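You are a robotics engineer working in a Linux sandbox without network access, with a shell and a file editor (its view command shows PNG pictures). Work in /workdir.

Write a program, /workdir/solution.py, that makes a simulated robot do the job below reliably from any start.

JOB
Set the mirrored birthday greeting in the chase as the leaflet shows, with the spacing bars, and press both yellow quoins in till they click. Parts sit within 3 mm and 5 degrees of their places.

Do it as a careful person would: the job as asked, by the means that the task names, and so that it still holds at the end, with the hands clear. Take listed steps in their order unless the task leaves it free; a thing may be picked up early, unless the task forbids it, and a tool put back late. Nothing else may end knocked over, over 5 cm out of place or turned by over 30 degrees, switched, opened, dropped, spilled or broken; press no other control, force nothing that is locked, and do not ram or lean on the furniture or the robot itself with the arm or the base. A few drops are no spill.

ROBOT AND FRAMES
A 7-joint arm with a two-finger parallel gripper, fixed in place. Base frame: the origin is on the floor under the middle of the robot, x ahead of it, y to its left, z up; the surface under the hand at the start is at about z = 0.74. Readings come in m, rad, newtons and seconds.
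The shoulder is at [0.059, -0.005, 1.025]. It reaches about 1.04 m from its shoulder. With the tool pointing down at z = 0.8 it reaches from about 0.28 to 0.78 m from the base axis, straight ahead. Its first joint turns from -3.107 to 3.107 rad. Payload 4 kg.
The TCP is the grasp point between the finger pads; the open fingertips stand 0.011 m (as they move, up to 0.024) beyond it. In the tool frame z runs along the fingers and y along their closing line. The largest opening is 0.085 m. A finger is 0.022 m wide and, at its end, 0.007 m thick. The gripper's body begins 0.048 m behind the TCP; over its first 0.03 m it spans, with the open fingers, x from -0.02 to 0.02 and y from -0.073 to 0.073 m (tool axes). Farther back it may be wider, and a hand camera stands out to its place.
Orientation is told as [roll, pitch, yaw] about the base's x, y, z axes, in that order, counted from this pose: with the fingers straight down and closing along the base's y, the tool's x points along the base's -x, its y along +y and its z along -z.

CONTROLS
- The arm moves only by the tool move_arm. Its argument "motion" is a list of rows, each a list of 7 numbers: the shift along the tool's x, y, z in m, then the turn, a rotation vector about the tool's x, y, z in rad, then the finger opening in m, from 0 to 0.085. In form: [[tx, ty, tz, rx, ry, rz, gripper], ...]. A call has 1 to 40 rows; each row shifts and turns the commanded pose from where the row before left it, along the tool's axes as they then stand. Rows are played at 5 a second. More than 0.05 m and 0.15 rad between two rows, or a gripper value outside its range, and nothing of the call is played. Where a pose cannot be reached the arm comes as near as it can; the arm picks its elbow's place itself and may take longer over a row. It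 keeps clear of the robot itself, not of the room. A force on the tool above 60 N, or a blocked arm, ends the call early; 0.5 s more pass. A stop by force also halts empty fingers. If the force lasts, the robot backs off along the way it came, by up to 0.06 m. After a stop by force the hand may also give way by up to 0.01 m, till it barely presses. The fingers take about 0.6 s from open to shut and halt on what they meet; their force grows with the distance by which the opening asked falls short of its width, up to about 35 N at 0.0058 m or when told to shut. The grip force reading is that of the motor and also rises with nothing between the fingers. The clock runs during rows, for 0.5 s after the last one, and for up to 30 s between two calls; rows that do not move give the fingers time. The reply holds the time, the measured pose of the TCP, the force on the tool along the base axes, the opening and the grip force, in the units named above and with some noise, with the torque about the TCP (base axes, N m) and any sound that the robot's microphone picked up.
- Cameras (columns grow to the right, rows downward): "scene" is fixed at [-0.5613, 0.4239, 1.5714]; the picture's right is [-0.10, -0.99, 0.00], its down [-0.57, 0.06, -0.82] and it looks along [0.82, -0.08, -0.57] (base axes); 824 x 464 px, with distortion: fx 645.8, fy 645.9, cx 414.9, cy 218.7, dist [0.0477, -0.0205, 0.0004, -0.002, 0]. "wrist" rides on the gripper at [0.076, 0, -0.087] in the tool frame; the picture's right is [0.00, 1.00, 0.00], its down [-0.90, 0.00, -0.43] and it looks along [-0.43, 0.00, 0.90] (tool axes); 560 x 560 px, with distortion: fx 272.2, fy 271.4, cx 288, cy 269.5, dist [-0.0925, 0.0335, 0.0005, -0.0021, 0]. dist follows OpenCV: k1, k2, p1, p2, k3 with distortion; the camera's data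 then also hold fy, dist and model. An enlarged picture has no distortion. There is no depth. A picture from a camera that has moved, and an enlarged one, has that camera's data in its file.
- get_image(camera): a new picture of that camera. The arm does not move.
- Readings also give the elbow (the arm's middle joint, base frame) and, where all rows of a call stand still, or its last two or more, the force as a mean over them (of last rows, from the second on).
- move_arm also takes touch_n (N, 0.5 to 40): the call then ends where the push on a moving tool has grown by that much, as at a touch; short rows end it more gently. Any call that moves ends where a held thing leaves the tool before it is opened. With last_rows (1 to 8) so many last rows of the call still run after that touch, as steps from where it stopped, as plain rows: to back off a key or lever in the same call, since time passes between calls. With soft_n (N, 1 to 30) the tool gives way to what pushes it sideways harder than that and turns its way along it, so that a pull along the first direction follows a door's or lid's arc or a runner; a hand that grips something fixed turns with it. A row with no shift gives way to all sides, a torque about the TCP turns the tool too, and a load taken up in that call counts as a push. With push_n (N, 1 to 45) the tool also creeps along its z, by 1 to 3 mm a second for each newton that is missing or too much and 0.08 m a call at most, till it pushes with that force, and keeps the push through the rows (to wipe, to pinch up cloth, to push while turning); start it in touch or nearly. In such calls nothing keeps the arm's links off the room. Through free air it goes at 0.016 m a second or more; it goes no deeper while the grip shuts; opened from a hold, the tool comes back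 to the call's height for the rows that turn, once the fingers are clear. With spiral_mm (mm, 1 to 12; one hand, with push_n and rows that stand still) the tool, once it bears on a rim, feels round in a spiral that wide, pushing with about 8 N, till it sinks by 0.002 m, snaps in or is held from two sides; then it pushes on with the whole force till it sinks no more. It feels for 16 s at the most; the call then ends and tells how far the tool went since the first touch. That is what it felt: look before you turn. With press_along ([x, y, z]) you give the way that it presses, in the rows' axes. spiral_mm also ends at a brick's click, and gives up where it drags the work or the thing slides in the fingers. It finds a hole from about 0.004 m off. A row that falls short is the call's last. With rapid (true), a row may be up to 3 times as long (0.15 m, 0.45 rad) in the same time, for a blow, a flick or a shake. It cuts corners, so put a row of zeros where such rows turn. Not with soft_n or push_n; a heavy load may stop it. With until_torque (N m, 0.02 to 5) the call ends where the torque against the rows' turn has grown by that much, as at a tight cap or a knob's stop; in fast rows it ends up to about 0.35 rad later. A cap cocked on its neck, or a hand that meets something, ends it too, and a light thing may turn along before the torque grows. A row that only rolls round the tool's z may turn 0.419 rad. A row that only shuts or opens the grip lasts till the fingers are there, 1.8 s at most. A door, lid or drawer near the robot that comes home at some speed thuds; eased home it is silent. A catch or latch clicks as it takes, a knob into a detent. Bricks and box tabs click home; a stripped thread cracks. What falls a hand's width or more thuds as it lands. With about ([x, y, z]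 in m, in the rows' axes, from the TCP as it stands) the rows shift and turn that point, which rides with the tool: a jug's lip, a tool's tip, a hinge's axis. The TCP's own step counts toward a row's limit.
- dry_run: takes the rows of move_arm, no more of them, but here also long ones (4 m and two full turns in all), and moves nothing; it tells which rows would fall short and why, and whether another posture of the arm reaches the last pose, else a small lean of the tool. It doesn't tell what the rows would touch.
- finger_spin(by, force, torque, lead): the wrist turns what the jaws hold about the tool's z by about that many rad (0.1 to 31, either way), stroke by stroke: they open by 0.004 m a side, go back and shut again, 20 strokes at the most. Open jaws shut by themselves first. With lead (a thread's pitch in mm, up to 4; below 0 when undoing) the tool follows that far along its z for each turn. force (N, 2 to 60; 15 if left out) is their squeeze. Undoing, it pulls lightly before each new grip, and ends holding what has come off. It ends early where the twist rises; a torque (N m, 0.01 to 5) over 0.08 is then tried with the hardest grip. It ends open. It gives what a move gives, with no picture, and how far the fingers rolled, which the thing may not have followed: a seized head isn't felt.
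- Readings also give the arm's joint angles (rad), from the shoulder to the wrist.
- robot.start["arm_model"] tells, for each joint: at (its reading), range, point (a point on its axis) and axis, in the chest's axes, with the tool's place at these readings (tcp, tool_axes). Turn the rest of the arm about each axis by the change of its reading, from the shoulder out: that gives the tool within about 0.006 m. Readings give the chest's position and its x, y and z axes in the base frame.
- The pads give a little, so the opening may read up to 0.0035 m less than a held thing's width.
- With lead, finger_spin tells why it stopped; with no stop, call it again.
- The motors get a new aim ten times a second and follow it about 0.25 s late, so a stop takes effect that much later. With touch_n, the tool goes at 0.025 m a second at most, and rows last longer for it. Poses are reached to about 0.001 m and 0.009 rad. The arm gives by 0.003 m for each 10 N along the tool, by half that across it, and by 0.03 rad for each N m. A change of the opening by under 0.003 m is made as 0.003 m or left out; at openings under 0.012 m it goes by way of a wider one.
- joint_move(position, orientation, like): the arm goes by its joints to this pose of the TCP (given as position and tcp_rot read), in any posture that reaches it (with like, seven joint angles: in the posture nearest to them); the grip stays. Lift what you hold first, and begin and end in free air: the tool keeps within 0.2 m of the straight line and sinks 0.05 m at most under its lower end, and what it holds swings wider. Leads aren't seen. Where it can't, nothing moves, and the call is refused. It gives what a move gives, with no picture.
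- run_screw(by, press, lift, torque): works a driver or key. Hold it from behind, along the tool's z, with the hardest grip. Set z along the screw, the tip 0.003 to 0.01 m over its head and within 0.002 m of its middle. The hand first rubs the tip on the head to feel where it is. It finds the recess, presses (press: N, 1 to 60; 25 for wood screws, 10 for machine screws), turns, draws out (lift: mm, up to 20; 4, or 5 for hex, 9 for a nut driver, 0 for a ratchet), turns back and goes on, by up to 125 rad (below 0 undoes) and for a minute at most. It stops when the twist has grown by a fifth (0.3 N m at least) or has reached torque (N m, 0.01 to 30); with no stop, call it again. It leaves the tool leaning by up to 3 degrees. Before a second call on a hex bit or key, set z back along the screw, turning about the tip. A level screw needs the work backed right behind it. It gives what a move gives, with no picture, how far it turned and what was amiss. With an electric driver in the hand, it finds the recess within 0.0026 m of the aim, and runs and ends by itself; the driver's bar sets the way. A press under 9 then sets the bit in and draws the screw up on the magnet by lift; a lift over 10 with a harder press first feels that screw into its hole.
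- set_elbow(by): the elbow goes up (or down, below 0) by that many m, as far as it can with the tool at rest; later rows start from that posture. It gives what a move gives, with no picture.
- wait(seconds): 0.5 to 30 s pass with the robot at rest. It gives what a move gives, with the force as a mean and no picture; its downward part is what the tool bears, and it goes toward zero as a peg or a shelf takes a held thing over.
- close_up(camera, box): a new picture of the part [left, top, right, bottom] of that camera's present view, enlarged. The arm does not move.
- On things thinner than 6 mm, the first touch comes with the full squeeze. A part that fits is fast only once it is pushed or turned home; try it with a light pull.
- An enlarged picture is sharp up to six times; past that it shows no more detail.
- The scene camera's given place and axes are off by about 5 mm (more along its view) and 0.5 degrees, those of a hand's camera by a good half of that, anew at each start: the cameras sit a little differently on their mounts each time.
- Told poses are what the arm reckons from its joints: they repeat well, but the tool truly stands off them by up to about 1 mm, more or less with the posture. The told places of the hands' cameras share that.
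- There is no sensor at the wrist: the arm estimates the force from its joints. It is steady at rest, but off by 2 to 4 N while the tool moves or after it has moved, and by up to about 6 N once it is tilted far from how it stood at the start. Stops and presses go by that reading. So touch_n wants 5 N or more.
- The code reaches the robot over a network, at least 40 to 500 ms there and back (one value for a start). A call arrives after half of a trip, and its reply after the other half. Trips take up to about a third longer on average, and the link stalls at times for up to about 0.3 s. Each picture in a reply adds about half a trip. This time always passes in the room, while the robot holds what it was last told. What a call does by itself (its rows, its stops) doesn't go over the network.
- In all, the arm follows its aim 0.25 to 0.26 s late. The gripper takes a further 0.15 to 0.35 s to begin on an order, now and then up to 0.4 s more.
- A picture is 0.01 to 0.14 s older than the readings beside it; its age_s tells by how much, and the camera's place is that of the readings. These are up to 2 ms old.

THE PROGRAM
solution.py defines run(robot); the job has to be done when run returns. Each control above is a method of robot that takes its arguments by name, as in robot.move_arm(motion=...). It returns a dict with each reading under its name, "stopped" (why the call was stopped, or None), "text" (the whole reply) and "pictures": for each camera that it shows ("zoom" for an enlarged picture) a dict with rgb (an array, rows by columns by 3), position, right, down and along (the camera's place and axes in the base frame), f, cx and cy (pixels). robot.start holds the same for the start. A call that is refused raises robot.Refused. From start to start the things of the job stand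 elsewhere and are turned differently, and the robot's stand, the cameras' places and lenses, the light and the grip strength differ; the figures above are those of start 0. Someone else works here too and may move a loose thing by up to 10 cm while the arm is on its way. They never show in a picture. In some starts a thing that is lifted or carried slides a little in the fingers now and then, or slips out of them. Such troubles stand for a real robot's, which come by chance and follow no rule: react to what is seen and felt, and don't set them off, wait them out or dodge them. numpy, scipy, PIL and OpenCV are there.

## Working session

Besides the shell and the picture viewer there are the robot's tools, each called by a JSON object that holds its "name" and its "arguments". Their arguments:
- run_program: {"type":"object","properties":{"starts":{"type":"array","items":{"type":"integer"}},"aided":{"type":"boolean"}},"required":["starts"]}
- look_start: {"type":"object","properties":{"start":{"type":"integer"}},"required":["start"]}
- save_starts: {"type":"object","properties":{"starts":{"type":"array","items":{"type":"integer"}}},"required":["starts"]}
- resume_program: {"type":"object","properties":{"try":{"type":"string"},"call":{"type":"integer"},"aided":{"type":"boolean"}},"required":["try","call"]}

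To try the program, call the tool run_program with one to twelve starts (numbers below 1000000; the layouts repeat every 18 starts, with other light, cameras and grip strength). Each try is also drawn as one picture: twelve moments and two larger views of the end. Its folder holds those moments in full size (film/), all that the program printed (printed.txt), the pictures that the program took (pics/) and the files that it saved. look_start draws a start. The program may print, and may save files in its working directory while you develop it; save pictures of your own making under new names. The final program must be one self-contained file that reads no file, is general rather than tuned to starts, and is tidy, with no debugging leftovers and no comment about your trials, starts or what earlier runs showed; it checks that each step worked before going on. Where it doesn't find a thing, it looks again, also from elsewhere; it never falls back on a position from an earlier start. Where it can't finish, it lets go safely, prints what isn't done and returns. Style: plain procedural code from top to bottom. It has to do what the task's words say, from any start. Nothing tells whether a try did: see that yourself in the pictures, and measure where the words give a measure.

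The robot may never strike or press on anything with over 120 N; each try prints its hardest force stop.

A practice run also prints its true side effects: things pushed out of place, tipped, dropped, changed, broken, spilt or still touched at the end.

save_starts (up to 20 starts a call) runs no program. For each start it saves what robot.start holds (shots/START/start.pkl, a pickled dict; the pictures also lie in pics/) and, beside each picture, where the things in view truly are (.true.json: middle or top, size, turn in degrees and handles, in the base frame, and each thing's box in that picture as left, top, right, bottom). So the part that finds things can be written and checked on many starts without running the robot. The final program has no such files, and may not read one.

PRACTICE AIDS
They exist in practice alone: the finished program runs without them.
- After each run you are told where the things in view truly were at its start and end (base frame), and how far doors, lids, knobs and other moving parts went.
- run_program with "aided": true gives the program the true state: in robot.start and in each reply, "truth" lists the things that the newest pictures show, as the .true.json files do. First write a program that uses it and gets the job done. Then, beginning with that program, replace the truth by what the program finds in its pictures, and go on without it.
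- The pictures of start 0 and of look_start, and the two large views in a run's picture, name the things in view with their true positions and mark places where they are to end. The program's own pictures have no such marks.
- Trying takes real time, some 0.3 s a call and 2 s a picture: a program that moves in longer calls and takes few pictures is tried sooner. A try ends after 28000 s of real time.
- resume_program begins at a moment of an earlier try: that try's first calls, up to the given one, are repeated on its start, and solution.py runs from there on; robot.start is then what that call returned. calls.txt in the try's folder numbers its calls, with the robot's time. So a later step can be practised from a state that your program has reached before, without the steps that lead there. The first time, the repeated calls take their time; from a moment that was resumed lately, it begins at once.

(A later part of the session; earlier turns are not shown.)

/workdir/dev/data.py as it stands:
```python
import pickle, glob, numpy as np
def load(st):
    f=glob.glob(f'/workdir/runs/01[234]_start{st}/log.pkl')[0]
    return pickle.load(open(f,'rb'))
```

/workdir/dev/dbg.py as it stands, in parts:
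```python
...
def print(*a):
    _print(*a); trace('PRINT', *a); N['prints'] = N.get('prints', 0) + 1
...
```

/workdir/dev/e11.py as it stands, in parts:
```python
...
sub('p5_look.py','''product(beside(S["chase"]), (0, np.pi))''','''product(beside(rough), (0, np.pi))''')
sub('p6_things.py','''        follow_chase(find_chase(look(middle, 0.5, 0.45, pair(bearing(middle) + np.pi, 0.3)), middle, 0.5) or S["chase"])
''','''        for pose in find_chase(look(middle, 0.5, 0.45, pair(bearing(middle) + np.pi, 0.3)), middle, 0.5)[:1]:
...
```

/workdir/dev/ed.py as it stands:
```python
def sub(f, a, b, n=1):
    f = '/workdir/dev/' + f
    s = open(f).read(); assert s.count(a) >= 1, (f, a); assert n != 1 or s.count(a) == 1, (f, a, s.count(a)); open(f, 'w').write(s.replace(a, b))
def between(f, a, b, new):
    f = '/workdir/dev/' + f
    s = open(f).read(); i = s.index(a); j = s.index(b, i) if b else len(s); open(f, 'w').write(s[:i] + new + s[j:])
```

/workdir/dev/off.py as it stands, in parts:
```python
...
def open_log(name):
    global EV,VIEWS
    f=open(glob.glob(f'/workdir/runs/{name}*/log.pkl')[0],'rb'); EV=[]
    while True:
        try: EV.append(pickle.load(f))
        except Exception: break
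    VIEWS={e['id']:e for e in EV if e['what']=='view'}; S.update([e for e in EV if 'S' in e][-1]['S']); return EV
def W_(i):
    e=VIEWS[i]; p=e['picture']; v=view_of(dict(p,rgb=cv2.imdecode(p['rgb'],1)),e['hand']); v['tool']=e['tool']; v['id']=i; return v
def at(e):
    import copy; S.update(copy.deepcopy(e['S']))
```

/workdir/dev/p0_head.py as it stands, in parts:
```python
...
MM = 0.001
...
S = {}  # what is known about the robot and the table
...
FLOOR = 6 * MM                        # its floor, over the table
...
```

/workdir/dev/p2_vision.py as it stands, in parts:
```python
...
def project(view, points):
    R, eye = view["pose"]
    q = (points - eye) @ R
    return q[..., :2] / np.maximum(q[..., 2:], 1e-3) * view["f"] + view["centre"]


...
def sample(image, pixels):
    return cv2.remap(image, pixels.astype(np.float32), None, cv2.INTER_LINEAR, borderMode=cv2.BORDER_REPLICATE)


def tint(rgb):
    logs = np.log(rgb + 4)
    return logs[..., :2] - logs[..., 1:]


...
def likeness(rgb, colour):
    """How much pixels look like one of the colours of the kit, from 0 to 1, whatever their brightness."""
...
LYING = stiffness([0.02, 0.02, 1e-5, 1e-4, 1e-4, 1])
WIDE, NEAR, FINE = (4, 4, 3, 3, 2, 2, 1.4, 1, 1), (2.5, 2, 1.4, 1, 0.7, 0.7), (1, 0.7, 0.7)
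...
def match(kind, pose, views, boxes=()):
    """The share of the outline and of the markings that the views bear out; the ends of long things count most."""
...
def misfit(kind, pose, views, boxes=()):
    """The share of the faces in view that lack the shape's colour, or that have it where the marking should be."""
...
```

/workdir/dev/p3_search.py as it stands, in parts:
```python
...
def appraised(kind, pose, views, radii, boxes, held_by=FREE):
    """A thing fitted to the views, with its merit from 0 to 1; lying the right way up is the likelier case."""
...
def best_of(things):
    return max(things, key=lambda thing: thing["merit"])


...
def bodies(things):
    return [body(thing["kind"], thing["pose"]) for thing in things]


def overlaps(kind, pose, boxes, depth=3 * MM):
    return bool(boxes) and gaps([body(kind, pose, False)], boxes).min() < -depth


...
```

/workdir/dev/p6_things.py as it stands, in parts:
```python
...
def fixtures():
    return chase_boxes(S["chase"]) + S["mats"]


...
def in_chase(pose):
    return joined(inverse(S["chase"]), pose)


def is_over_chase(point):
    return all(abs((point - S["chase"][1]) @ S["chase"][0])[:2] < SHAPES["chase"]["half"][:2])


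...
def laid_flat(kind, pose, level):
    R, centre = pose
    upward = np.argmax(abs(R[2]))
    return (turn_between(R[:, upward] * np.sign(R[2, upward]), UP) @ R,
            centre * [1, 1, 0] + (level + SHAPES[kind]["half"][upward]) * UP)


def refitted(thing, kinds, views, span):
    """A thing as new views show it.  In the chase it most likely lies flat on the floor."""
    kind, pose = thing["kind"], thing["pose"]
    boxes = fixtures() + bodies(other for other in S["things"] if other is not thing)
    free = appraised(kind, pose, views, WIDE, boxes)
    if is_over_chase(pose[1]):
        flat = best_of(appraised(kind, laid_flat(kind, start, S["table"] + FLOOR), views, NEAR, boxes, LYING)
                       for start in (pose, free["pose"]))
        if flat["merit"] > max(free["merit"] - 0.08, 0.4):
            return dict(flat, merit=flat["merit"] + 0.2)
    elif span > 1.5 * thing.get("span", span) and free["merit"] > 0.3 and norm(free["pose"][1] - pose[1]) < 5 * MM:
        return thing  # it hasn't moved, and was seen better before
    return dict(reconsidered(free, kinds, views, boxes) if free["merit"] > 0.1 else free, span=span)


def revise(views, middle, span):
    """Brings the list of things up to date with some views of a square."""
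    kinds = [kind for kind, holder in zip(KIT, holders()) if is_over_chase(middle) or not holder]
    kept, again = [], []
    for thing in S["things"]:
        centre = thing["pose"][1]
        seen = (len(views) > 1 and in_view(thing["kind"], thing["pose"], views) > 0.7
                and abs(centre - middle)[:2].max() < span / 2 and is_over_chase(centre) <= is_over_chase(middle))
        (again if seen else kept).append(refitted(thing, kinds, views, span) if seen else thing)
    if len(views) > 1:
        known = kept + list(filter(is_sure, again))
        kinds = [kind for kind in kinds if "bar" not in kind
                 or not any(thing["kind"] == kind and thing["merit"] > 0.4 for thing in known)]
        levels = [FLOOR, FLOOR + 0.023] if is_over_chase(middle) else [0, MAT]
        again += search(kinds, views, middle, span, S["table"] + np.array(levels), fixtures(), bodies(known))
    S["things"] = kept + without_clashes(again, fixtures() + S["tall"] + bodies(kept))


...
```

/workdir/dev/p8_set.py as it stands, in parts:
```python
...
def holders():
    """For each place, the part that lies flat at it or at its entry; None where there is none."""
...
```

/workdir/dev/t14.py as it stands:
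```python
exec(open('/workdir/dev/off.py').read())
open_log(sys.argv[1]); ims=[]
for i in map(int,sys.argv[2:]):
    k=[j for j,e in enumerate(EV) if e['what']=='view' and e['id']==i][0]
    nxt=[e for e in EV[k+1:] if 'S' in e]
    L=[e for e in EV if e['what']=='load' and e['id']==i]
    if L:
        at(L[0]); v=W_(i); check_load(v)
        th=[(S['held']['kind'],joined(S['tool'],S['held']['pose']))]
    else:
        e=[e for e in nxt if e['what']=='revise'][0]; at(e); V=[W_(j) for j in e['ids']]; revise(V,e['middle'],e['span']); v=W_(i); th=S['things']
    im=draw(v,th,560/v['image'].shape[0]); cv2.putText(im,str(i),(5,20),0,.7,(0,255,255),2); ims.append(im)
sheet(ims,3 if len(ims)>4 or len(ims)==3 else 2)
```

```bash
cd /workdir/dev && cat p4_arm.py; grep -v "^       " /workdir/runs/031_start98/trace.txt | sed -n '/STEP 14/,$p' | cut -c1-260 | head -40
```

```text
# ---------------------------------------------------------------- moving the arm

SHOULDER = np.array([0.06, 0.0, 1.025])
UPPER_ARM, FOREARM, HAND = 0.4208, 0.3143, 0.3095
CLEAR = 0.05  # the hand and its load travel this far over the table


def call(control, **arguments):
    reply = S["reply"] = getattr(S["robot"], control)(**arguments)
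    S["tool"] = S["aim"] = tool_pose(reply)
    if "snap" in str(reply.get("heard")):
        S["clicks"].append(S["tool"][1])
    if S["held"] and reply["width"] < S["held"]["width"] - 6 * MM:
        lose_load()
    return reply


def lose_load():
    """Notes that the load has left the fingers, and where it is likely to lie now."""
    kind, (R, centre) = S["held"]["kind"], joined(S["tool"], S["held"]["pose"])
    print(f"The {name_of(kind)} slipped out of the fingers.")
    S["things"].append({"kind": kind, "pose": (R, centre * [1, 1, 0] + (S["table"] + 0.017) * UP), "merit": SURE})
    S["held"] = None


def tool_pose(reply):
    return Rotation.from_euler("xyz", reply["tcp_rot"]).as_matrix() @ DOWN, np.array(reply["position"], float)


def tool_axes(heading, lean=(0, 0, 0)):
    return turn(lean) @ about_z(heading) @ DOWN


def heading_of(R):
    q = Rotation.from_matrix(R @ DOWN).as_quat()
    return wrap(2 * np.arctan2(q[2], q[3]))


def lean_of(R):
    return turn_vector(R @ DOWN @ about_z(-heading_of(R)))


def outward(point):
    return unit((point - SHOULDER) * [1, 1, 0])


def bearing(point):
    return np.arctan2(*outward(point)[1::-1])


def wrist_turn(pose, slack=0.0):
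    """The angle of the last joint at a pose of the tool, with the elbow up; None if the pose is out of reach."""
    wrist = pose[1] - HAND * pose[0][:, 2] - SHOULDER
    distance, toward = norm(wrist), unit(wrist)
    if distance > 0.727 - slack or norm(wrist[:2]) < 0.22 + slack or distance < 0.3 + slack:
        return None
    along = (UPPER_ARM ** 2 - FOREARM ** 2 + distance ** 2) / (2 * distance)
    forearm = unit(wrist - along * toward - np.sqrt(UPPER_ARM ** 2 - along ** 2) * unit(UP - toward[2] * toward))
    hinge = np.cross(forearm, pose[0][:, 2])
    if not -0.33 + 5 * slack < forearm @ pose[0][:, 2] < 0.96 - 2 * slack or hinge @ np.cross(UP, toward) < 0:
        return None
    return np.arctan2(hinge @ pose[0][:, 0], -hinge @ pose[0][:, 1])


def awkwardness(pose):
    """A cost that grows as the last joint nears its stop; None if the pose is out of reach."""
    angle = wrist_turn(pose, 0.008)
    return None if angle is None else 0.03 * abs(angle) + 0.4 * ramp(abs(angle), 2.6, 3.1)


def line(start, end, step=0.033, angle=0.14, laps=0):
    """Poses at most a row apart, after the start and up to the end; laps adds full turns about the vertical."""
    heading, leans = heading_of(start[0]), (lean_of(start[0]), lean_of(end[0]))
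    swing = wrap(heading_of(end[0]) - heading) + 2 * np.pi * laps
    count = np.ceil(max(1, norm(end[1] - start[1]) / step, (abs(swing) + norm(leans[1] - leans[0])) / angle))
    return [(tool_axes(heading + t * swing, leans[0] + t * (leans[1] - leans[0])), start[1] + t * (end[1] - start[1]))
            for t in np.arange(1, count + 1) / count]


def play(poses, rest=0, **options):
    """Runs the tool through poses.  False if it was stopped, fell short or lost its load."""
    poses, held = list(poses) + [poses[-1]] * rest, S["held"]
    for first in range(0, len(poses), 40):
        batch = poses[first:first + 40]
        rows = [[*map(float, (q - p) @ R), *map(float, turn_vector(R.T @ Q)), float(S["opening"])]
                for (R, p), (Q, q) in zip([S["aim"]] + batch, batch)]
        stopped = call("move_arm", motion=rows, **options)["stopped"]
        if stopped or S["held"] is not held or not is_at(batch[-1], 0.01, 0.05):
            return False
        (R, p), (Q, q) = batch[-1], S["tool"]  # rows start from the pose last asked for; the reading only tempers that
        trust = 0.3 + 0.7 * ramp(norm(q - p), 1.5 * MM, 3 * MM)
        S["aim"] = turn(trust * turn_vector(Q @ R.T)) @ R, p + trust * (q - p)
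    return True


def is_at(pose, distance, angle):
    return norm(S["tool"][1] - pose[1]) < distance and norm(turn_vector(S["tool"][0].T @ pose[0])) < angle


def move(pose, step=0.033, **options):
    return play(line(S["tool"], pose, step), **options)


def set_fingers(opening):
    S["opening"] = np.clip(opening, 0, OPEN)
    play([S["aim"]], rest=2)
    return S["reply"]["width"]


def clearance(pose, opening, boxes):
    """The least room between the hand and some boxes; its body is given more than its fingers."""
    return (gaps(hand_boxes(pose, opening), boxes).min(1) - 4 * MM * (np.arange(12) > 7)).min()


def moving_boxes(pose):
    held = S["held"]
    if held:
        return hand_boxes(pose, held["width"]) + [body(held["kind"], joined(pose, held["pose"]))]
    return hand_boxes(pose, S["opening"])


def lifted(pose):
    """The pose, raised till the hand and its load pass over everything that lies on the table."""
    lowest = min(centre[2] - abs(R[2]) @ half for R, centre, half in moving_boxes(pose))
    return shifted(pose, max(0.0, S["table"] + CLEAR - lowest) * UP)


def is_passable(pose, slack=0.0):
    return wrist_turn(pose, slack) is not None and (
        not S["tall"] or gaps(moving_boxes(pose), S["tall"]).min() > 4 * MM + slack)


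def best_line(start, end, last_joint):
    """The line between two poses that keeps the last joint best within its range, and that joint's final angle."""
    options = []
    for laps in (0, -1, 1):
        poses = line(start, end, laps=laps)
        angles = [wrist_turn(pose) for pose in poses]
        track = np.unwrap([last_joint] + [angle for angle in angles if angle is not None])
        options.append((max(abs(track[-1]) - 3.05, 0) + 0.05 * abs(track[-1] - track[0]), poses, track[-1]))
    return min(options, key=lambda option: option[0])[1:]


def route(goal):
    """Poses that lead up from the tool, across to the goal past the leaflet, and down to it; None if there are none."""
    start, end = lifted(S["tool"]), lifted(goal)
    for pull in (0.0, 0.06, 0.14, 0.24):
        corners = [shifted(pose, -pull * outward(pose[1]) * ramp(norm((pose[1] - SHOULDER)[:2]), 0.25, 0.5))
                   for pose in (start, end)]
        if pull == 0.24:
            corners = [(tool_axes(heading_of(R)), SHOULDER + 0.45 * outward(p) + 0.05 * UP) for R, p in (start, end)]
        across, last_joint = [start], S["reply"]["joint angles"][6]
        for corner in corners * bool(pull) + [end]:
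            poses, last_joint = best_line(across[-1], corner, last_joint)
            across += [lifted(pose) for pose in poses]
        if all(is_passable(pose) for pose in across[1:-1]):
            return line(S["tool"], start, 0.015) + across + line(end, goal, 0.02)
    return None


def travel(goal, rest=0):
    poses, held = route(goal), S["held"]
    if poses is None or not play(poses, rest):
        return False
    _, shoulder, swivel, *_ = S["reply"]["joint angles"]
    if abs(np.sin(swivel) * np.sin(shoulder)) > 0.25:
        call("set_elbow", by=0.3)
    return S["held"] is held


def rise():
    """Draws the hand up between the planes of its pads, till it is clear of the things on the table."""
    return move(shifted(S["tool"], (lifted(S["tool"])[1] - S["tool"][1])[2] * way_up(S["tool"])), 0.008)


def way_up(pose):
    """The steepest direction along the pads, of a length that gains one unit of height."""
    way = UP - pose[0][2, 1] * pose[0][:, 1]
    return way / way[2]


def reach_down(pose, opening):
    """Brings the empty fingers to a pose from above.  False, with the hand drawn back, if they meet something."""
    S["opening"] = opening
    above = shifted(pose, (S["table"] + 0.036 - min(map(bottom, finger_boxes(pose, opening)))) * way_up(pose))
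    if above[1][2] < pose[1][2] + 0.012:
        above = shifted(pose, 0.012 * way_up(pose))
    if not travel(above):
        return False
    if abs(S["reply"]["width"] - opening) > MM:
        set_fingers(opening)
    if move(pose, 3 * MM, touch_n=7):
        return True
    rise()
    return False
STEP 14 call 307 slot 7 brown bar None None cpu 40
    revise [86, 87] 0.28 0.1s 20 > 20 bro:0.59 at(743.8,122.8,15.4) y133.1 t1
  examine bro:0.59 at(743.8,122.8,15.4) y133.1 t1
  find bro:0.59 at(743.8,122.8,15.4) y133.1 t1
  pick bro:0.59 at(743.8,122.8,15.4) y133.1 t1 lean 1 w 12 open 24 askew 0 tip [ 0.  0. -3.]
  picked True
  take True
    load 88 True shift [-1.07  0.56  0.88] turn [ 0.   -0.9  -0.05]
    chase [-0.3  0.1] 0.01
    load 89 True shift [-0.14  0.05  0.17] turn [ 0.   -0.78 -0.07]
  enter True
  lay_aside None
    chase [ 0.38 -0.15] 0.00
    revise [90, 91] 0.27 1.1s 20 > 20 H:1.02 in(56.5,39.3,6.5) y-0.1 t0 | *:1.00 in(83.6,39.7,6.5) y-0.2 t0 | P:0.96 in(-14.2,39.8,6.5) y-0.2 t0 | *:0.94 in(-65.8,39.6,6.5) y0.4 t0 | A:0.93 in(31.0,39.8,6.5) y-0.6 t0 | P:0.93 in(6.9,39.8,6.5) y0.2 t0 | Y:0.92 
  inspect_chase True
STEP 15 call 328 slot 7 brown bar bro:0.40 in(4.4,-2.0,3.0) y180.0 t3 [ -4.65 -17.96  -0.33] cpu 42
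  push_for (0, array([  4.35, -21.51,   4.  ]), array([ 0.  , 20.91, -0.  ]), 90)
  push_for (0.055, array([-123.65,    8.6 ,    9.5 ]), array([ 9.45,  0.  , -0.  ]), 90)
    chase [-0.06  0.  ] -0.01
    revise [92, 93] 0.27 1.3s 20 > 19 *:1.10 in(83.5,39.8,6.5) y0.0 t0 | H:1.06 in(56.5,39.8,6.5) y-0.0 t0 | P:1.02 in(6.8,39.8,6.5) y0.0 t0 | P:1.01 in(-14.3,39.8,6.5) y-0.4 t0 | A:1.00 in(30.9,39.8,6.5) y-0.3 t0 | *:1.00 in(-65.8,39.8,6.5) y0.1 t0 | Y:1.00 i
    revise [92, 93, 94, 95] 0.27 2.0s 20 > 19 *:1.05 in(83.6,39.9,6.5) y0.0 t0 | *:1.05 in(-65.7,39.9,6.5) y0.1 t0 | P:1.02 in(-14.2,39.9,6.5) y-0.3 t0 | Y:1.01 in(-37.7,39.9,6.5) y-0.4 t0 | P:1.01 in(6.8,39.9,6.5) y-0.2 t0 | H:1.00 in(56.5,39.8,6.5) y-0.1 t0 
  inspect_chase True
STEP 16 call 346 slot 7 brown bar None None cpu 46
    revise [96, 97, 98, 99] 0.56 2.3s 19 > 20 A:0.66 at(215.0,441.7,20.2) y-136.8 t1 | I:0.64 at(186.6,608.8,20.2) y132.8 t1 | bro:0.50 in(9.4,14.1,2.4) y-0.0 t3
    revise [100, 101, 102, 103] 0.56 1.9s 20 > 20 sil:0.96 at(666.3,152.5,15.3) y134.1 t0 | red:0.70 at(574.0,162.0,15.8) y45.1 t4 | D:0.67 at(545.7,131.7,19.7) y-146.7 t1 | R:0.60 at(535.0,67.4,19.6) y-30.6 t1 | quo:0.57 at(680.9,-23.4,13.8) y163.3 t163 | quo
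    revise [104, 105] 0.30 0.3s 20 > 20 A:0.82 at(214.7,441.5,20.0) y-136.8 t0 | I:0.77 at(186.5,608.4,19.9) y132.6 t0
    revise [106, 107] 0.30 0.3s 20 > 20 sil:0.94 at(666.0,152.3,15.6) y134.1 t0 | red:0.77 at(573.8,162.1,15.7) y45.2 t1 | R:0.77 at(534.7,67.5,20.1) y-30.3 t0 | D:0.71 at(545.2,131.7,20.0) y-146.5 t1
    revise [108, 109] 0.30 1.4s 20 > 19 P:0.93 in(-14.3,40.0,6.5) y-0.4 t0 | *:0.91 in(83.5,40.1,6.5) y-0.0 t0 | Y:0.91 in(-37.8,40.0,6.5) y-0.4 t0 | H:0.91 in(56.5,40.0,6.5) y-0.1 t0 | P:0.89 in(6.8,40.0,6.5) y-0.3 t0 | A:0.88 in(30.9,40.0,6.5) y-0.0 t0 | *:0
    revise [110, 111] 0.30 1.2s 19 > 19 
    revise [112, 113] 0.30 1.0s 19 > 20 D:0.87 at(544.8,131.8,20.6) y-146.7 t1 | R:0.74 at(534.4,67.4,20.6) y-30.4 t1 | T:0.24 at(418.3,-21.1,14.7) y175.5 t98
    revise [114, 115] 0.30 0.2s 20 > 20 A:0.88 at(214.9,441.2,20.7) y-136.6 t0
    revise [116, 117] 0.30 1.0s 20 > 20 R:0.76 at(534.1,67.5,19.9) y-30.1 t0 | quo:0.71 at(680.2,-23.1,15.0) y164.2 t17 | quo:0.45 at(560.6,-25.7,8.4) y140.8 t3
    revise [118, 119] 0.30 1.2s 20 > 20 I:0.78 at(186.7,608.2,19.8) y132.2 t0
    revise [120, 121] 0.30 0.4s 20 > 20 red:0.77 at(574.0,161.9,15.7) y44.8 t1
    revise [122, 123] 0.30 0.7s 20 > 20 
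    revise [124, 125] 0.30 0.1s 20 > 20 
    revise [126, 127] 0.30 1.2s 20 > 21 A:0.27 at(-37.5,424.7,20.2) y-134.6 t171
    revise [128, 129] 0.30 1.2s 21 > 21 quo:0.79 at(560.5,-25.9,8.9) y141.1 t1 | R:0.28 at(489.1,-102.5,19.7) y45.5 t171
    revise [130, 131] 0.30 1.0s 21 > 21 
    revise [132, 133] 0.30 1.0s 21 > 22 I:0.71 at(186.8,608.4,20.3) y132.7 t1 | D:0.21 at(87.0,808.8,12.8) y55.2 t170
```

```bash
cd /workdir/dev && grep -v "^       " /workdir/runs/031_start112/trace.txt | sed -n '/STEP 14/,/STEP 16/p' | cut -c1-330 | head -60
```

```text
STEP 14 call 295 slot 7 brown bar None None cpu 35
    revise [81, 82] 0.28 0.1s 20 > 20 bro:0.79 at(900.9,138.7,7.0) y126.0 t3
  examine bro:0.79 at(900.9,138.7,7.0) y126.0 t3
  find bro:0.79 at(900.9,138.7,7.0) y126.0 t3
  pick bro:0.79 at(900.9,138.7,7.0) y126.0 t3 lean 25 w 12 open 24 askew 0.3 tip [-0.  0.  4.]
  picked True
  take True
  enter False
    load 83 True shift [-1.45  0.29  0.35] turn [-0.02  1.02  1.33]
PRINT The brown bar slipped out of the fingers.
  lay_aside None
    chase [-0.16 -0.01] 0.02
    revise [84, 85] 0.27 0.8s 20 > 19 *:1.03 in(-65.7,39.6,6.5) y0.1 t0 | P:0.96 in(-14.1,39.9,6.5) y-0.3 t0 | P:0.96 in(7.0,39.8,6.5) y-0.1 t0 | *:0.95 in(83.9,39.9,6.5) y-0.1 t0 | A:0.93 in(31.0,39.8,6.5) y-0.1 t0 | H:0.93 in(56.7,39.5,6.5) y0.0 t0
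    revise [84, 85, 86, 87] 0.27 1.1s 20 > 19 *:1.00 in(83.9,39.7,6.5) y-0.1 t0 | P:0.96 in(-13.9,39.8,6.5) y-0.1 t0 | H:0.95 in(56.7,39.3,6.5) y-0.1 t0 | *:0.93 in(-65.7,39.6,6.5) y0.1 t0 | P:0.93 in(7.1,39.7,6.5) y-0.1 t0 | A:0.90 in(31.1,39.6,6.5) y-0.1 t0
  inspect_chase True
STEP 15 call 317 slot 5 Y None None cpu 39
    revise [88, 89] 0.14 0.2s 19 > 19 Y:0.85 at(470.3,533.8,17.7) y127.1 t24
  examine Y:0.85 at(470.3,533.8,17.7) y127.1 t24
  find Y:0.85 at(470.3,533.8,17.7) y127.1 t24
  pick Y:0.85 at(470.3,533.8,17.7) y127.1 t24 lean 6 w 26 open 44 askew 0 tip [0. 0. 4.]
PRINT The grip on the letter Y missed.
  picked False
  take False
  lay_aside None
    chase [ 0.28 -0.01] 0.00
    revise [90, 91] 0.27 0.9s 19 > 19 P:0.92 in(-14.0,40.0,6.5) y-0.5 t0 | A:0.88 in(31.1,39.9,6.5) y-0.4 t0 | H:0.85 in(56.7,39.7,6.5) y0.0 t0 | P:0.79 in(7.6,39.8,7.6) y-0.5 t4 | *:0.78 in(-66.2,39.4,7.6) y0.2 t4 | *:0.77 in(83.3,39.7,7.8) y-0.2 t0
  inspect_chase True
STEP 16 call 332 slot 5 Y None None cpu 42
```

```bash
cd /workdir/dev && python3 t14.py 031_start98 86 90 91 92 93 94 && cp /workdir/v/a.png /workdir/v/b.png; python3 t14.py 031_start112 83 84 85 86 87 90
```

```text
(no output)
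```

View /workdir/v/b.png

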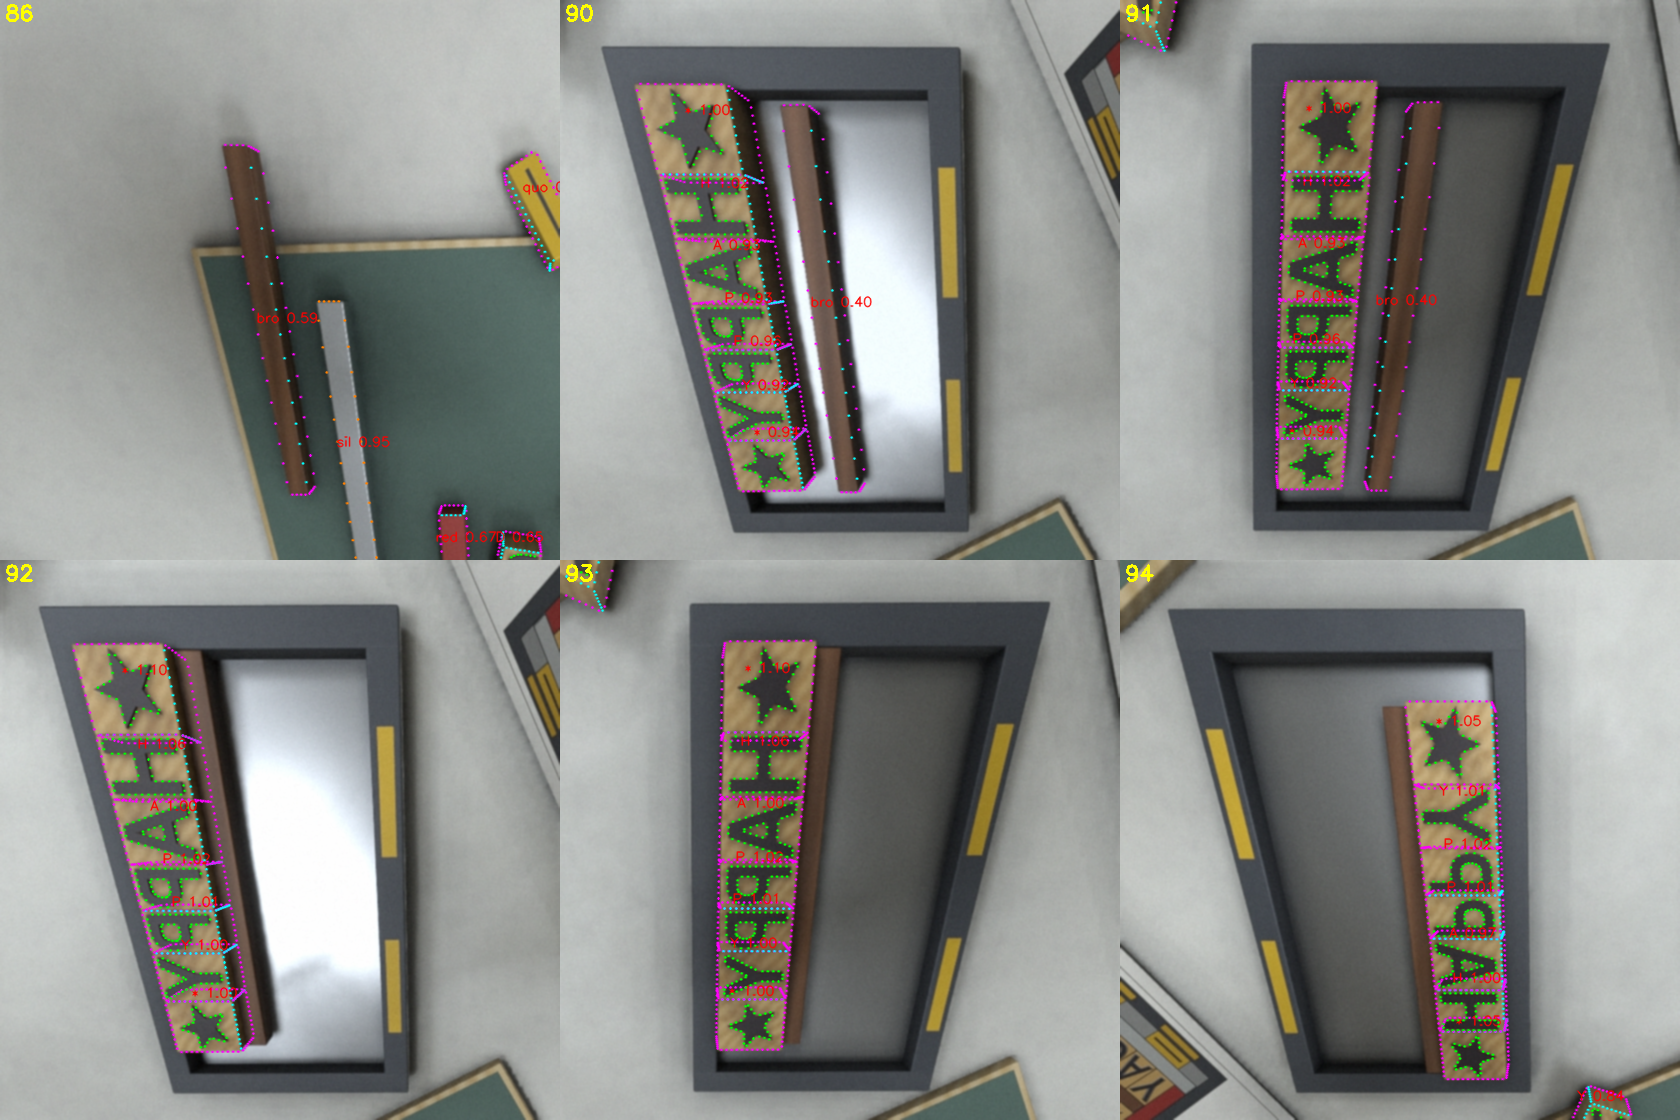

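View /workdir/v/a.png

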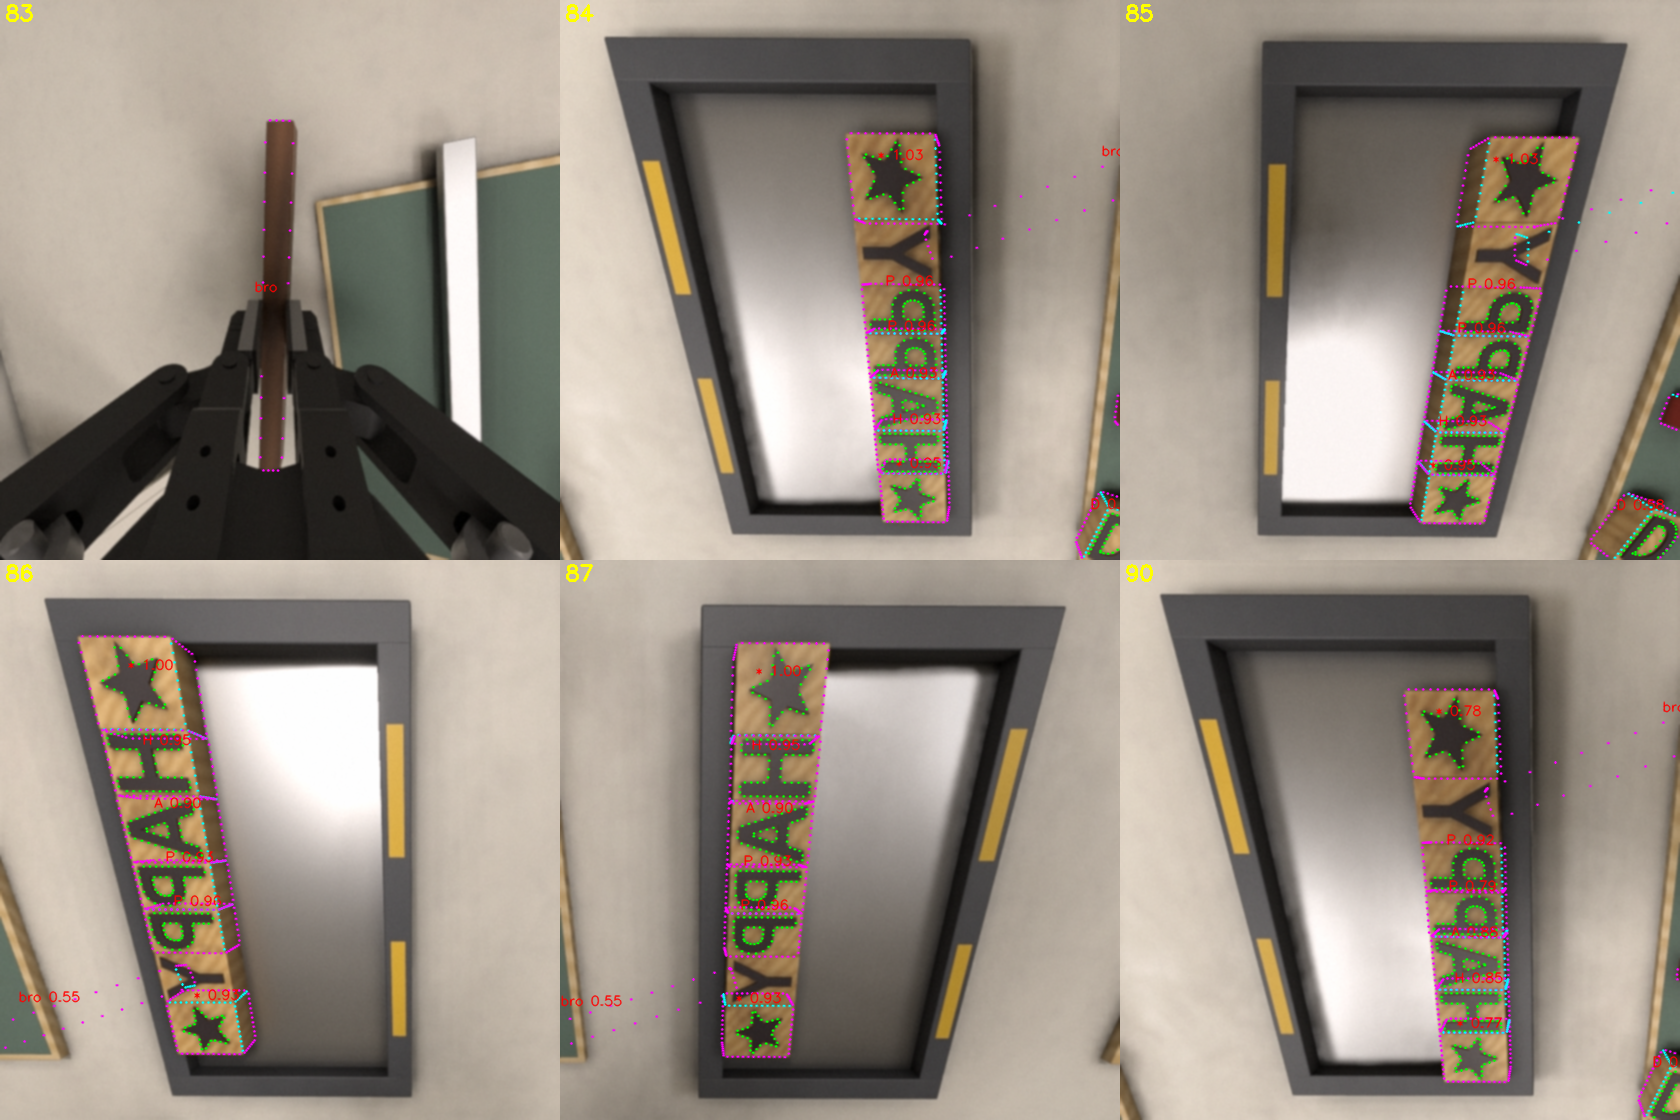

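```bash
cd /workdir/dev && cat > t33.py <<'E'
exec(open('/workdir/dev/off.py').read())
open_log('031_start98')
for ids in ([86,87],[90,91],[92,93]):
    e=[e for e in EV if e['what']=='revise' and e['ids']==ids][0]; at(e); V=[W_(j) for j in ids]
    t=[t for t in S['things'] if t['kind']=='brown bar'][0]
    boxes=fixtures()+bodies(o for o in S['things'] if o is not t)
    print(ids,'white',S['white'])
    for name,f in (('free',appraised(t['kind'],t['pose'],V,WIDE,boxes)),('flat',appraised(t['kind'],laid_flat(t['kind'],t['pose'],S['table']+FLOOR),V,NEAR,boxes,LYING))):
        print(name,f['merit'],in_chase(f['pose'])[1]*1e3)
        for v in V:
            P=f['pose'][1]+np.c_[np.linspace(-.08,.08,9),np.zeros(9),np.full(9,0.007*np.sign(f['pose'][0][2,2]))]@f['pose'][0].T
            rgb=sample(v['image'],project(v,P)[None])[0]
            print('  ',v['id'],'match %.2f misfit %.2f'%(match(t['kind'],f['pose'],[v],boxes),misfit(t['kind'],f['pose'],[v],boxes)),rgb[[1,4,7]].round().tolist(),(tint(rgb)-S['white'])[[1,4,7]].round(2).tolist(),likeness(rgb,'brown'))
E
python3 t33.py
```

```text
[86, 87] white [-0.01  0.02]
free 0.5892881483583592 [-290.67 -196.25    5.43]
   86 match 0.77 misfit 0.10 [[84.0, 62.0, 48.0], [70.0, 49.0, 37.0], [95.0, 70.0, 51.0]] [[0.30000001192092896, 0.2199999988079071], [0.3499999940395355, 0.23999999463558197], [0.3100000023841858, 0.27000001072883606]] [1. 1. 1. 1. 1. 1. 1. 1. 1.]
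   87 match 0.57 misfit 0.04 [[125.0, 99.0, 82.0], [123.0, 103.0, 92.0], [136.0, 110.0, 97.0]] [[0.23999999463558197, 0.1599999964237213], [0.1899999976158142, 0.09000000357627869], [0.2199999988079071, 0.10000000149011612]] [1.   1.   1.   1.   0.7  0.72 0.57 0.91 0.9 ]
flat 0.4205181553806171 [-290.35 -196.94    3.  ]
   86 match 0.71 misfit 0.08 [[83.0, 62.0, 48.0], [69.0, 49.0, 37.0], [94.0, 70.0, 51.0]] [[0.30000001192092896, 0.2199999988079071], [0.3400000035762787, 0.23999999463558197], [0.3100000023841858, 0.27000001072883606]] [1. 1. 1. 1. 1. 1. 1. 1. 1.]
   87 match 0.19 misfit 0.02 [[129.0, 101.0, 84.0], [128.0, 106.0, 95.0], [132.0, 108.0, 96.0]] [[0.25, 0.1599999964237213], [0.1899999976158142, 0.10000000149011612], [0.20999999344348907, 0.10000000149011612]] [1.   1.   1.   1.   0.82 0.59 0.36 0.87 0.84]
[90, 91] white [-0.01  0.02]
free 0.40369972133710486 [ 4.35 -2.01  2.99]
   90 match 0.41 misfit 0.33 [[118.0, 96.0, 82.0], [104.0, 87.0, 79.0], [111.0, 85.0, 71.0]] [[0.2199999988079071, 0.12999999523162842], [0.18000000715255737, 0.07000000029802322], [0.27000001072883606, 0.1599999964237213]] [1.   1.   0.88 0.76 0.53 0.95 1.   1.   1.  ]
   91 match 0.82 misfit 0.03 [[90.0, 66.0, 52.0], [68.0, 49.0, 38.0], [98.0, 72.0, 54.0]] [[0.30000001192092896, 0.20999999344348907], [0.3100000023841858, 0.23000000417232513], [0.3199999928474426, 0.25]] [1. 1. 1. 1. 1. 1. 1. 1. 1.]
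flat 0.38604740372011637 [ 4.37 -1.9   3.  ]
   90 match 0.40 misfit 0.29 [[117.0, 95.0, 81.0], [105.0, 88.0, 80.0], [111.0, 85.0, 70.0]] [[0.2199999988079071, 0.12999999523162842], [0.18000000715255737, 0.07999999821186066], [0.27000001072883606, 0.17000000178813934]] [1.   1.   0.84 0.71 0.53 0.91 1.   1.   1.  ]
   91 match 0.76 misfit 0.09 [[89.0, 66.0, 52.0], [67.0, 48.0, 37.0], [99.0, 72.0, 54.0]] [[0.30000001192092896, 0.20999999344348907], [0.3199999928474426, 0.23000000417232513], [0.3199999928474426, 0.25]] [1. 1. 1. 1. 1. 1. 1. 1. 1.]
[92, 93] white [-0.01  0.02]
free 0.391047552251617 [ 8.81 17.58  3.99]
   92 match 0.29 misfit 0.07 [[110.0, 89.0, 79.0], [96.0, 82.0, 77.0], [98.0, 79.0, 68.0]] [[0.20999999344348907, 0.10000000149011612], [0.1599999964237213, 0.05000000074505806], [0.2199999988079071, 0.11999999731779099]] [1.   0.87 0.82 0.59 0.17 0.51 0.81 1.   1.  ]
   93 match 0.66 misfit 0.01 [[79.0, 60.0, 48.0], [62.0, 47.0, 38.0], [83.0, 63.0, 50.0]] [[0.2800000011920929, 0.1899999976158142], [0.27000001072883606, 0.18000000715255737], [0.2800000011920929, 0.20000000298023224]] [1. 1. 1. 1. 1. 1. 1. 1. 1.]
flat 0.33963504973440356 [ 8.9 16.1  3. ]
   92 match 0.30 misfit 0.24 [[110.0, 91.0, 80.0], [97.0, 83.0, 78.0], [99.0, 80.0, 69.0]] [[0.20000000298023224, 0.10000000149011612], [0.1599999964237213, 0.05000000074505806], [0.2199999988079071, 0.11999999731779099]] [1.   0.86 0.82 0.59 0.19 0.48 0.8  1.   1.  ]
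   93 match 0.81 misfit 0.00 [[78.0, 59.0, 47.0], [62.0, 47.0, 38.0], [83.0, 62.0, 50.0]] [[0.2800000011920929, 0.1899999976158142], [0.27000001072883606, 0.18000000715255737], [0.2800000011920929, 0.1899999976158142]] [1. 1. 1. 1. 1. 1. 1. 1. 1.]
```

```bash
cd /workdir/dev && cat > e14.py <<'E'
from ed import *
sub('p6_things.py','''        flat = best_of(appraised(kind, laid_flat(kind, start, S["table"] + FLOOR), views, NEAR, boxes, LYING)
                       for start in (pose, free["pose"]))
        if flat["merit"] > max(free["merit"] - 0.08, 0.4):
            return dict(flat, merit=flat["merit"] + 0.2)
''','''        starts = [laid_flat(kind, start, S["table"] + FLOOR) for start in (pose, free["pose"])]
        flat = best_of(appraised(kind, start, views, NEAR, boxes, LYING) for start in starts)
        if flat["merit"] > max(free["merit"] - 0.08, 0.4):
            return dict(flat, merit=flat["merit"] + 0.2)
        clearest = best_of(appraised(kind, starts[0], [view], NEAR, boxes, LYING) for view in views)
        if clearest["merit"] > max(free["merit"] + 0.15, 0.6):
            return clearest  # glare on the floor spoils the other views
''')
sub('p6_things.py','''    if len(views) > 1:
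        known = kept + list(filter(is_sure, again))
''','''    if len(views) > 1:
        sure = list(filter(is_sure, again))
        kept = [thing for thing in kept if not overlaps(thing["kind"], thing["pose"], bodies(sure), 4 * MM)]
        known = kept + sure
''')
E
python3 e14.py; cat > t34.py <<'E'
exec(open('/workdir/dev/off.py').read())
open_log(sys.argv[1])
for ids in sys.argv[2:]:
    ids=list(map(int,ids.split(',')))
    e=[e for e in EV if e['what']=='revise' and e['ids']==ids][0]; at(e); V=[W_(j) for j in ids]
    revise(V,e['middle'],e['span'])
    print(ids,[(t['kind'][:3],round(float(t['merit']),2),(in_chase(t['pose'])[1]*1e3).round(1).tolist()) for t in S['things'] if is_over_chase(t['pose'][1]) or 'brown' in t['kind']],sum(map(bool,holders())))
E
python3 t34.py 031_start98 90,91 92,93 92,93,94,95; python3 t34.py 031_start112 84,85; grep -n "snap" /workdir/runs/031_start104/trace.txt | cut -c1-220; grep -v "^       " /workdir/runs/031_start104/trace.txt | tail -30 | cut -c1-150
```

```text
[90, 91] [('H', 1.02, [56.5, 39.3, 6.5]), ('*', 1.0, [83.6, 39.7, 6.5]), ('P', 0.96, [-14.2, 39.8, 6.5]), ('*', 0.94, [-65.8, 39.6, 6.5]), ('A', 0.93, [31.0, 39.8, 6.5]), ('P', 0.93, [6.9, 39.8, 6.5]), ('Y', 0.92, [-37.7, 39.9, 6.5]), ('bro', 0.68, [4.3, -2.0, 3.0])] 8
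[92, 93] [('*', 1.1, [83.5, 39.8, 6.5]), ('H', 1.06, [56.5, 39.8, 6.5]), ('P', 1.02, [6.8, 39.8, 6.5]), ('P', 1.01, [-14.3, 39.8, 6.5]), ('A', 1.0, [30.9, 39.8, 6.5]), ('*', 1.0, [-65.8, 39.8, 6.5]), ('Y', 1.0, [-37.8, 39.9, 6.5]), ('bro', 0.8, [8.8, 15.9, 3.0])] 8
[92, 93, 94, 95] [('*', 1.05, [83.6, 39.9, 6.5]), ('*', 1.05, [-65.7, 39.9, 6.5]), ('P', 1.02, [-14.2, 39.9, 6.5]), ('Y', 1.01, [-37.7, 39.9, 6.5]), ('P', 1.01, [6.8, 39.9, 6.5]), ('H', 1.0, [56.5, 39.8, 6.5]), ('A', 0.97, [30.9, 39.9, 6.5]), ('bro', 0.8, [8.8, 15.9, 3.0])] 8
[84, 85] [('*', 1.03, [-65.7, 39.6, 6.5]), ('Y', 1.01, [-37.6, 39.6, 6.5]), ('P', 0.96, [-14.1, 39.9, 6.5]), ('P', 0.96, [7.0, 39.8, 6.5]), ('*', 0.95, [83.9, 39.9, 6.5]), ('A', 0.93, [31.0, 39.8, 6.5]), ('H', 0.93, [56.7, 39.5, 6.5])] 7
1011:       756 move 10 push_n=30 t 1551.0 p [ 45.7 -49.4  37. ] F [-5.7, -7.4, 29.8] w 0.0 j [-0.24 -0.15]  snap
1013:       758 move 11 t 1555.2 p [475.9 339.4 912.1] F [-0.8, 0.6, 0.2] w 0.0853 j [-0.29  0.14]  snap
1049:       783 move 10 push_n=30 t 1607.5 p [-46.1 -48.8  37.2] F [-7.7, -7.7, 29.6] w 0.0 j [-0.2  -0.08]  snap
    chase [0.45 0.37] 0.02
  enter True
  lay_aside None
    chase [-0.12 -0.44] -0.03
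    revise [189, 190] 0.27 0.8s 21 > 21 red:1.15 in(-89.4,15.4,3.0) y180.0 t0 | *:1.11 in(-65.5,40.0,6.5) y0.0 t0 | Y:1.10 in(-67.6,-8.2,6.5) y0.0 t0 
  inspect_chase True
STEP 45 call 752 slot 18 quoin quo:0.76 in(46.5,-49.6,4.5) y-0.8 t0 [ 0.39 -0.89  0.  ] cpu 80
    chase [-0.07  0.09] -0.00
    revise [191, 192] 0.27 0.9s 21 > 20 red:1.12 in(-89.5,15.4,3.0) y-180.0 t0 | *:1.07 in(-65.6,39.9,6.5) y0.0 t0 | Y:1.06 in(-67.6,-8.2,6.5) y0.0 t0
  inspect_chase True
STEP 46 call 761 slot 19 quoin None None cpu 81
    revise [193, 194] 0.15 0.1s 20 > 20 quo:0.73 at(619.5,-20.6,8.9) y22.4 t1
  examine quo:0.73 at(619.5,-20.6,8.9) y22.4 t1
  find quo:0.73 at(619.5,-20.6,8.9) y22.4 t1
  pick quo:0.73 at(619.5,-20.6,8.9) y22.4 t1 lean 1 w 16 open 34 askew 0 tip [ 0.   0.  -1.5]
  picked True
  take True
    load 195 True shift [ 0.26 -0.06  0.85] turn [ 0.01  1.14 -0.13]
    chase [0.23 0.28] -0.01
  enter True
  lay_aside None
    chase [ 0.02 -0.27] -0.03
    revise [196, 197] 0.27 1.2s 20 > 21 red:1.12 in(-89.5,15.3,3.0) y-180.0 t0 | Y:1.06 in(-37.6,39.9,6.5) y-0.6 t0 | *:1.06 in(-65.6,39.9,6.5) y0.0 t
  inspect_chase True
STEP 47 call 779 slot 19 quoin quo:0.84 in(-45.6,-48.9,6.4) y179.9 t4 [ 0.31 -0.43  1.19] cpu 83
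    chase [-0.13  0.06] 0.03
    revise [198, 199] 0.27 1.1s 21 > 20 red:1.12 in(-89.5,15.4,3.0) y-180.0 t0 | *:1.08 in(-65.6,39.9,6.5) y0.0 t0 | Y:1.07 in(-37.6,39.9,6.5) y-0.5 t
  inspect_chase True
PRINT The forme is set and both quoins have clicked.
PRINT steps 49 calls 789 views 200 cpu 84
```

```bash
cd /workdir/runs/031_start104; sed -n 1004,1020p trace.txt | cut -c1-200; sed -n 1044,1056p trace.txt | cut -c1-200;  ls; grep -n -i "snap" calls.txt | cut -c1-300; grep -c snap ../0[23]*/trace.txt | grep -v ":0" | tr '\n' ' '; cat /workdir/dev/fin.py
```

```text
    chase [-0.12 -0.44] -0.03
    revise [189, 190] 0.27 0.8s 21 > 21 red:1.15 in(-89.4,15.4,3.0) y180.0 t0 | *:1.11 in(-65.5,40.0,6.5) y0.0 t0 | Y:1.10 in(-67.6,-8.2,6.5) y0.0 t0 | Y:1.07 in(-37.5,39.9,6.5) y-0.4 t0 | *:1.06 in(8
  inspect_chase True
STEP 45 call 752 slot 18 quoin quo:0.76 in(46.5,-49.6,4.5) y-0.8 t0 [ 0.39 -0.89  0.  ] cpu 80
       753 move 7 t 1544.1 p [ 46.  -49.   50.9] F [0.7, 1.0, 1.3] w 0.0 j [-0.25 -0.14]  
       754 move 5 touch_n=7 t 1545.7 p [ 46.4 -49.2  38.8] F [-1.0, 0.3, 0.9] w 0.0 j [-0.24 -0.14]  
       755 move 10 push_n=15 t 1548.3 p [ 45.4 -49.3  38.4] F [-1.4, -3.0, 14.3] w 0.0 j [-0.24 -0.15]  
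       756 move 10 push_n=30 t 1551.0 p [ 45.7 -49.4  37. ] F [-5.7, -7.4, 29.8] w 0.0 j [-0.24 -0.15]  snap
       757 move 4 t 1552.4 p [ 46.8 -49.1  47. ] F [-0.6, 2.0, 0.5] w 0.0 j [-0.24 -0.14]  pop
       758 move 11 t 1555.2 p [475.9 339.4 912.1] F [-0.8, 0.6, 0.2] w 0.0853 j [-0.29  0.14]  snap
       760 move 10 t 1558.2 p [352.1 424.5 912.7] F [-0.8, 1.3, 0.0] w 0.0853 j [-0.3  -0.15]  
    chase [-0.07  0.09] -0.00
    revise [191, 192] 0.27 0.9s 21 > 20 red:1.12 in(-89.5,15.4,3.0) y-180.0 t0 | *:1.07 in(-65.6,39.9,6.5) y0.0 t0 | Y:1.06 in(-67.6,-8.2,6.5) y0.0 t0 | Y:1.06 in(-37.5,39.9,6.5) y-0.6 t0 | P:1.02 in(
  inspect_chase True
STEP 46 call 761 slot 19 quoin None None cpu 81
       762 move 24 t 1564.8 p [ 602.  -115.9  852.6] F [0.0, 1.8, -1.5] w 0.0853 j [-0.1   0.56]  
       764 move 10 t 1567.6 p [538.6  31.5 852.6] F [-0.5, 0.3, 0.9] w 0.0853 j [-0.11  0.27]  
  inspect_chase True
STEP 47 call 779 slot 19 quoin quo:0.84 in(-45.6,-48.9,6.4) y179.9 t4 [ 0.31 -0.43  1.19] cpu 83
       780 move 8 t 1600.9 p [-45.2 -48.7  52.1] F [-1.3, -0.1, 0.4] w 0.0 j [-0.2  -0.08]  
       781 move 4 touch_n=7 t 1602.3 p [-45.3 -48.4  39.8] F [-0.8, 0.6, 0.9] w 0.0 j [-0.2  -0.08]  
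       782 move 10 push_n=15 t 1604.9 p [-46.2 -48.6  38. ] F [-2.9, -3.7, 14.8] w 0.0 j [-0.2  -0.08]  
       783 move 10 push_n=30 t 1607.5 p [-46.1 -48.8  37.2] F [-7.7, -7.7, 29.6] w 0.0 j [-0.2  -0.08]  snap
       784 move 4 t 1609.0 p [-45.5 -48.7  44.1] F [-0.4, 1.9, -0.6] w 0.0 j [-0.2  -0.07]  
       785 move 11 t 1611.9 p [475.7 339.  913. ] F [0.3, -0.4, 1.6] w 0.0853 j [-0.24  0.16]  
       787 move 10 t 1614.8 p [352.  423.5 912.9] F [-1.0, -0.1, 1.0] w 0.0853 j [-0.26 -0.13]  
    chase [-0.13  0.06] 0.03
    revise [198, 199] 0.27 1.1s 21 > 20 red:1.12 in(-89.5,15.4,3.0) y-180.0 t0 | *:1.08 in(-65.6,39.9,6.5) y0.0 t0 | Y:1.07 in(-37.6,39.9,6.5) y-0.5 t0 | Y:1.07 in(-67.6,-8.2,6.5) y-0.1 t0 | P:1.04 in
  inspect_chase True
       789 move 1 t 1617.0 p [352.  423.5 912.8] F [-1.0, -0.2, 1.2] w 0.0853 j [-0.26 -0.13]  
calls.txt
film
film.png
log.pkl
pics
printed.txt
solution.py
trace.txt
../024_start39/trace.txt:2 ../029_start71/trace.txt:2 ../029_start72/trace.txt:2 ../029_start76/trace.txt:2 ../029_start79/trace.txt:2 ../030_start101/trace.txt:2 ../030_start73/trace.txt:2 ../030_start81/trace.txt:2 ../030_start82/trace.txt:2 ../030_start85/trace.txt:2 ../030_start88/trace.txt:2 ../030_start95/trace.txt:2 ../031_start102/trace.txt:2 ../031_start104/trace.txt:3 ../031_start105/trace.txt:2 ../031_start110/trace.txt:2 ../031_start119/trace.txt:2 ../031_start92/trace.txt:2 ../031_start93/trace.txt:2 ../031_start96/trace.txt:2 exec(open('/workdir/dev/off.py').read())
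for run in sorted(sum([glob.glob(f'/workdir/runs/{a}*/log.pkl') for a in sys.argv[1:]],[])):
    run=run.split('/')[-2]; open_log(run); H=holders()
    if not all(H): print(run,'missing',sum(not h for h in H)); continue
    d=np.array([offsets(h,s).mean(0)*1e3 for h,s in zip(H,S['slots'])])
    ang=[min(np.degrees(norm(turn_vector(in_chase(h['pose'])[0]@t))) for t in SHAPES[h['kind']]['same']+[about_z(np.pi)]*(h['kind']=='H')) for h in H]
    L=[i for i,s in enumerate(S['slots']) if s['kind'] in TYPE]
    print(run,f'letters {norm(d[L]).max():.1f}','brown',d[7],'red',d[16],'silver',d[17],'quoins',d[18],d[19],f'ang {max(ang):.1f}','clicks',len(S['clicks']))
```

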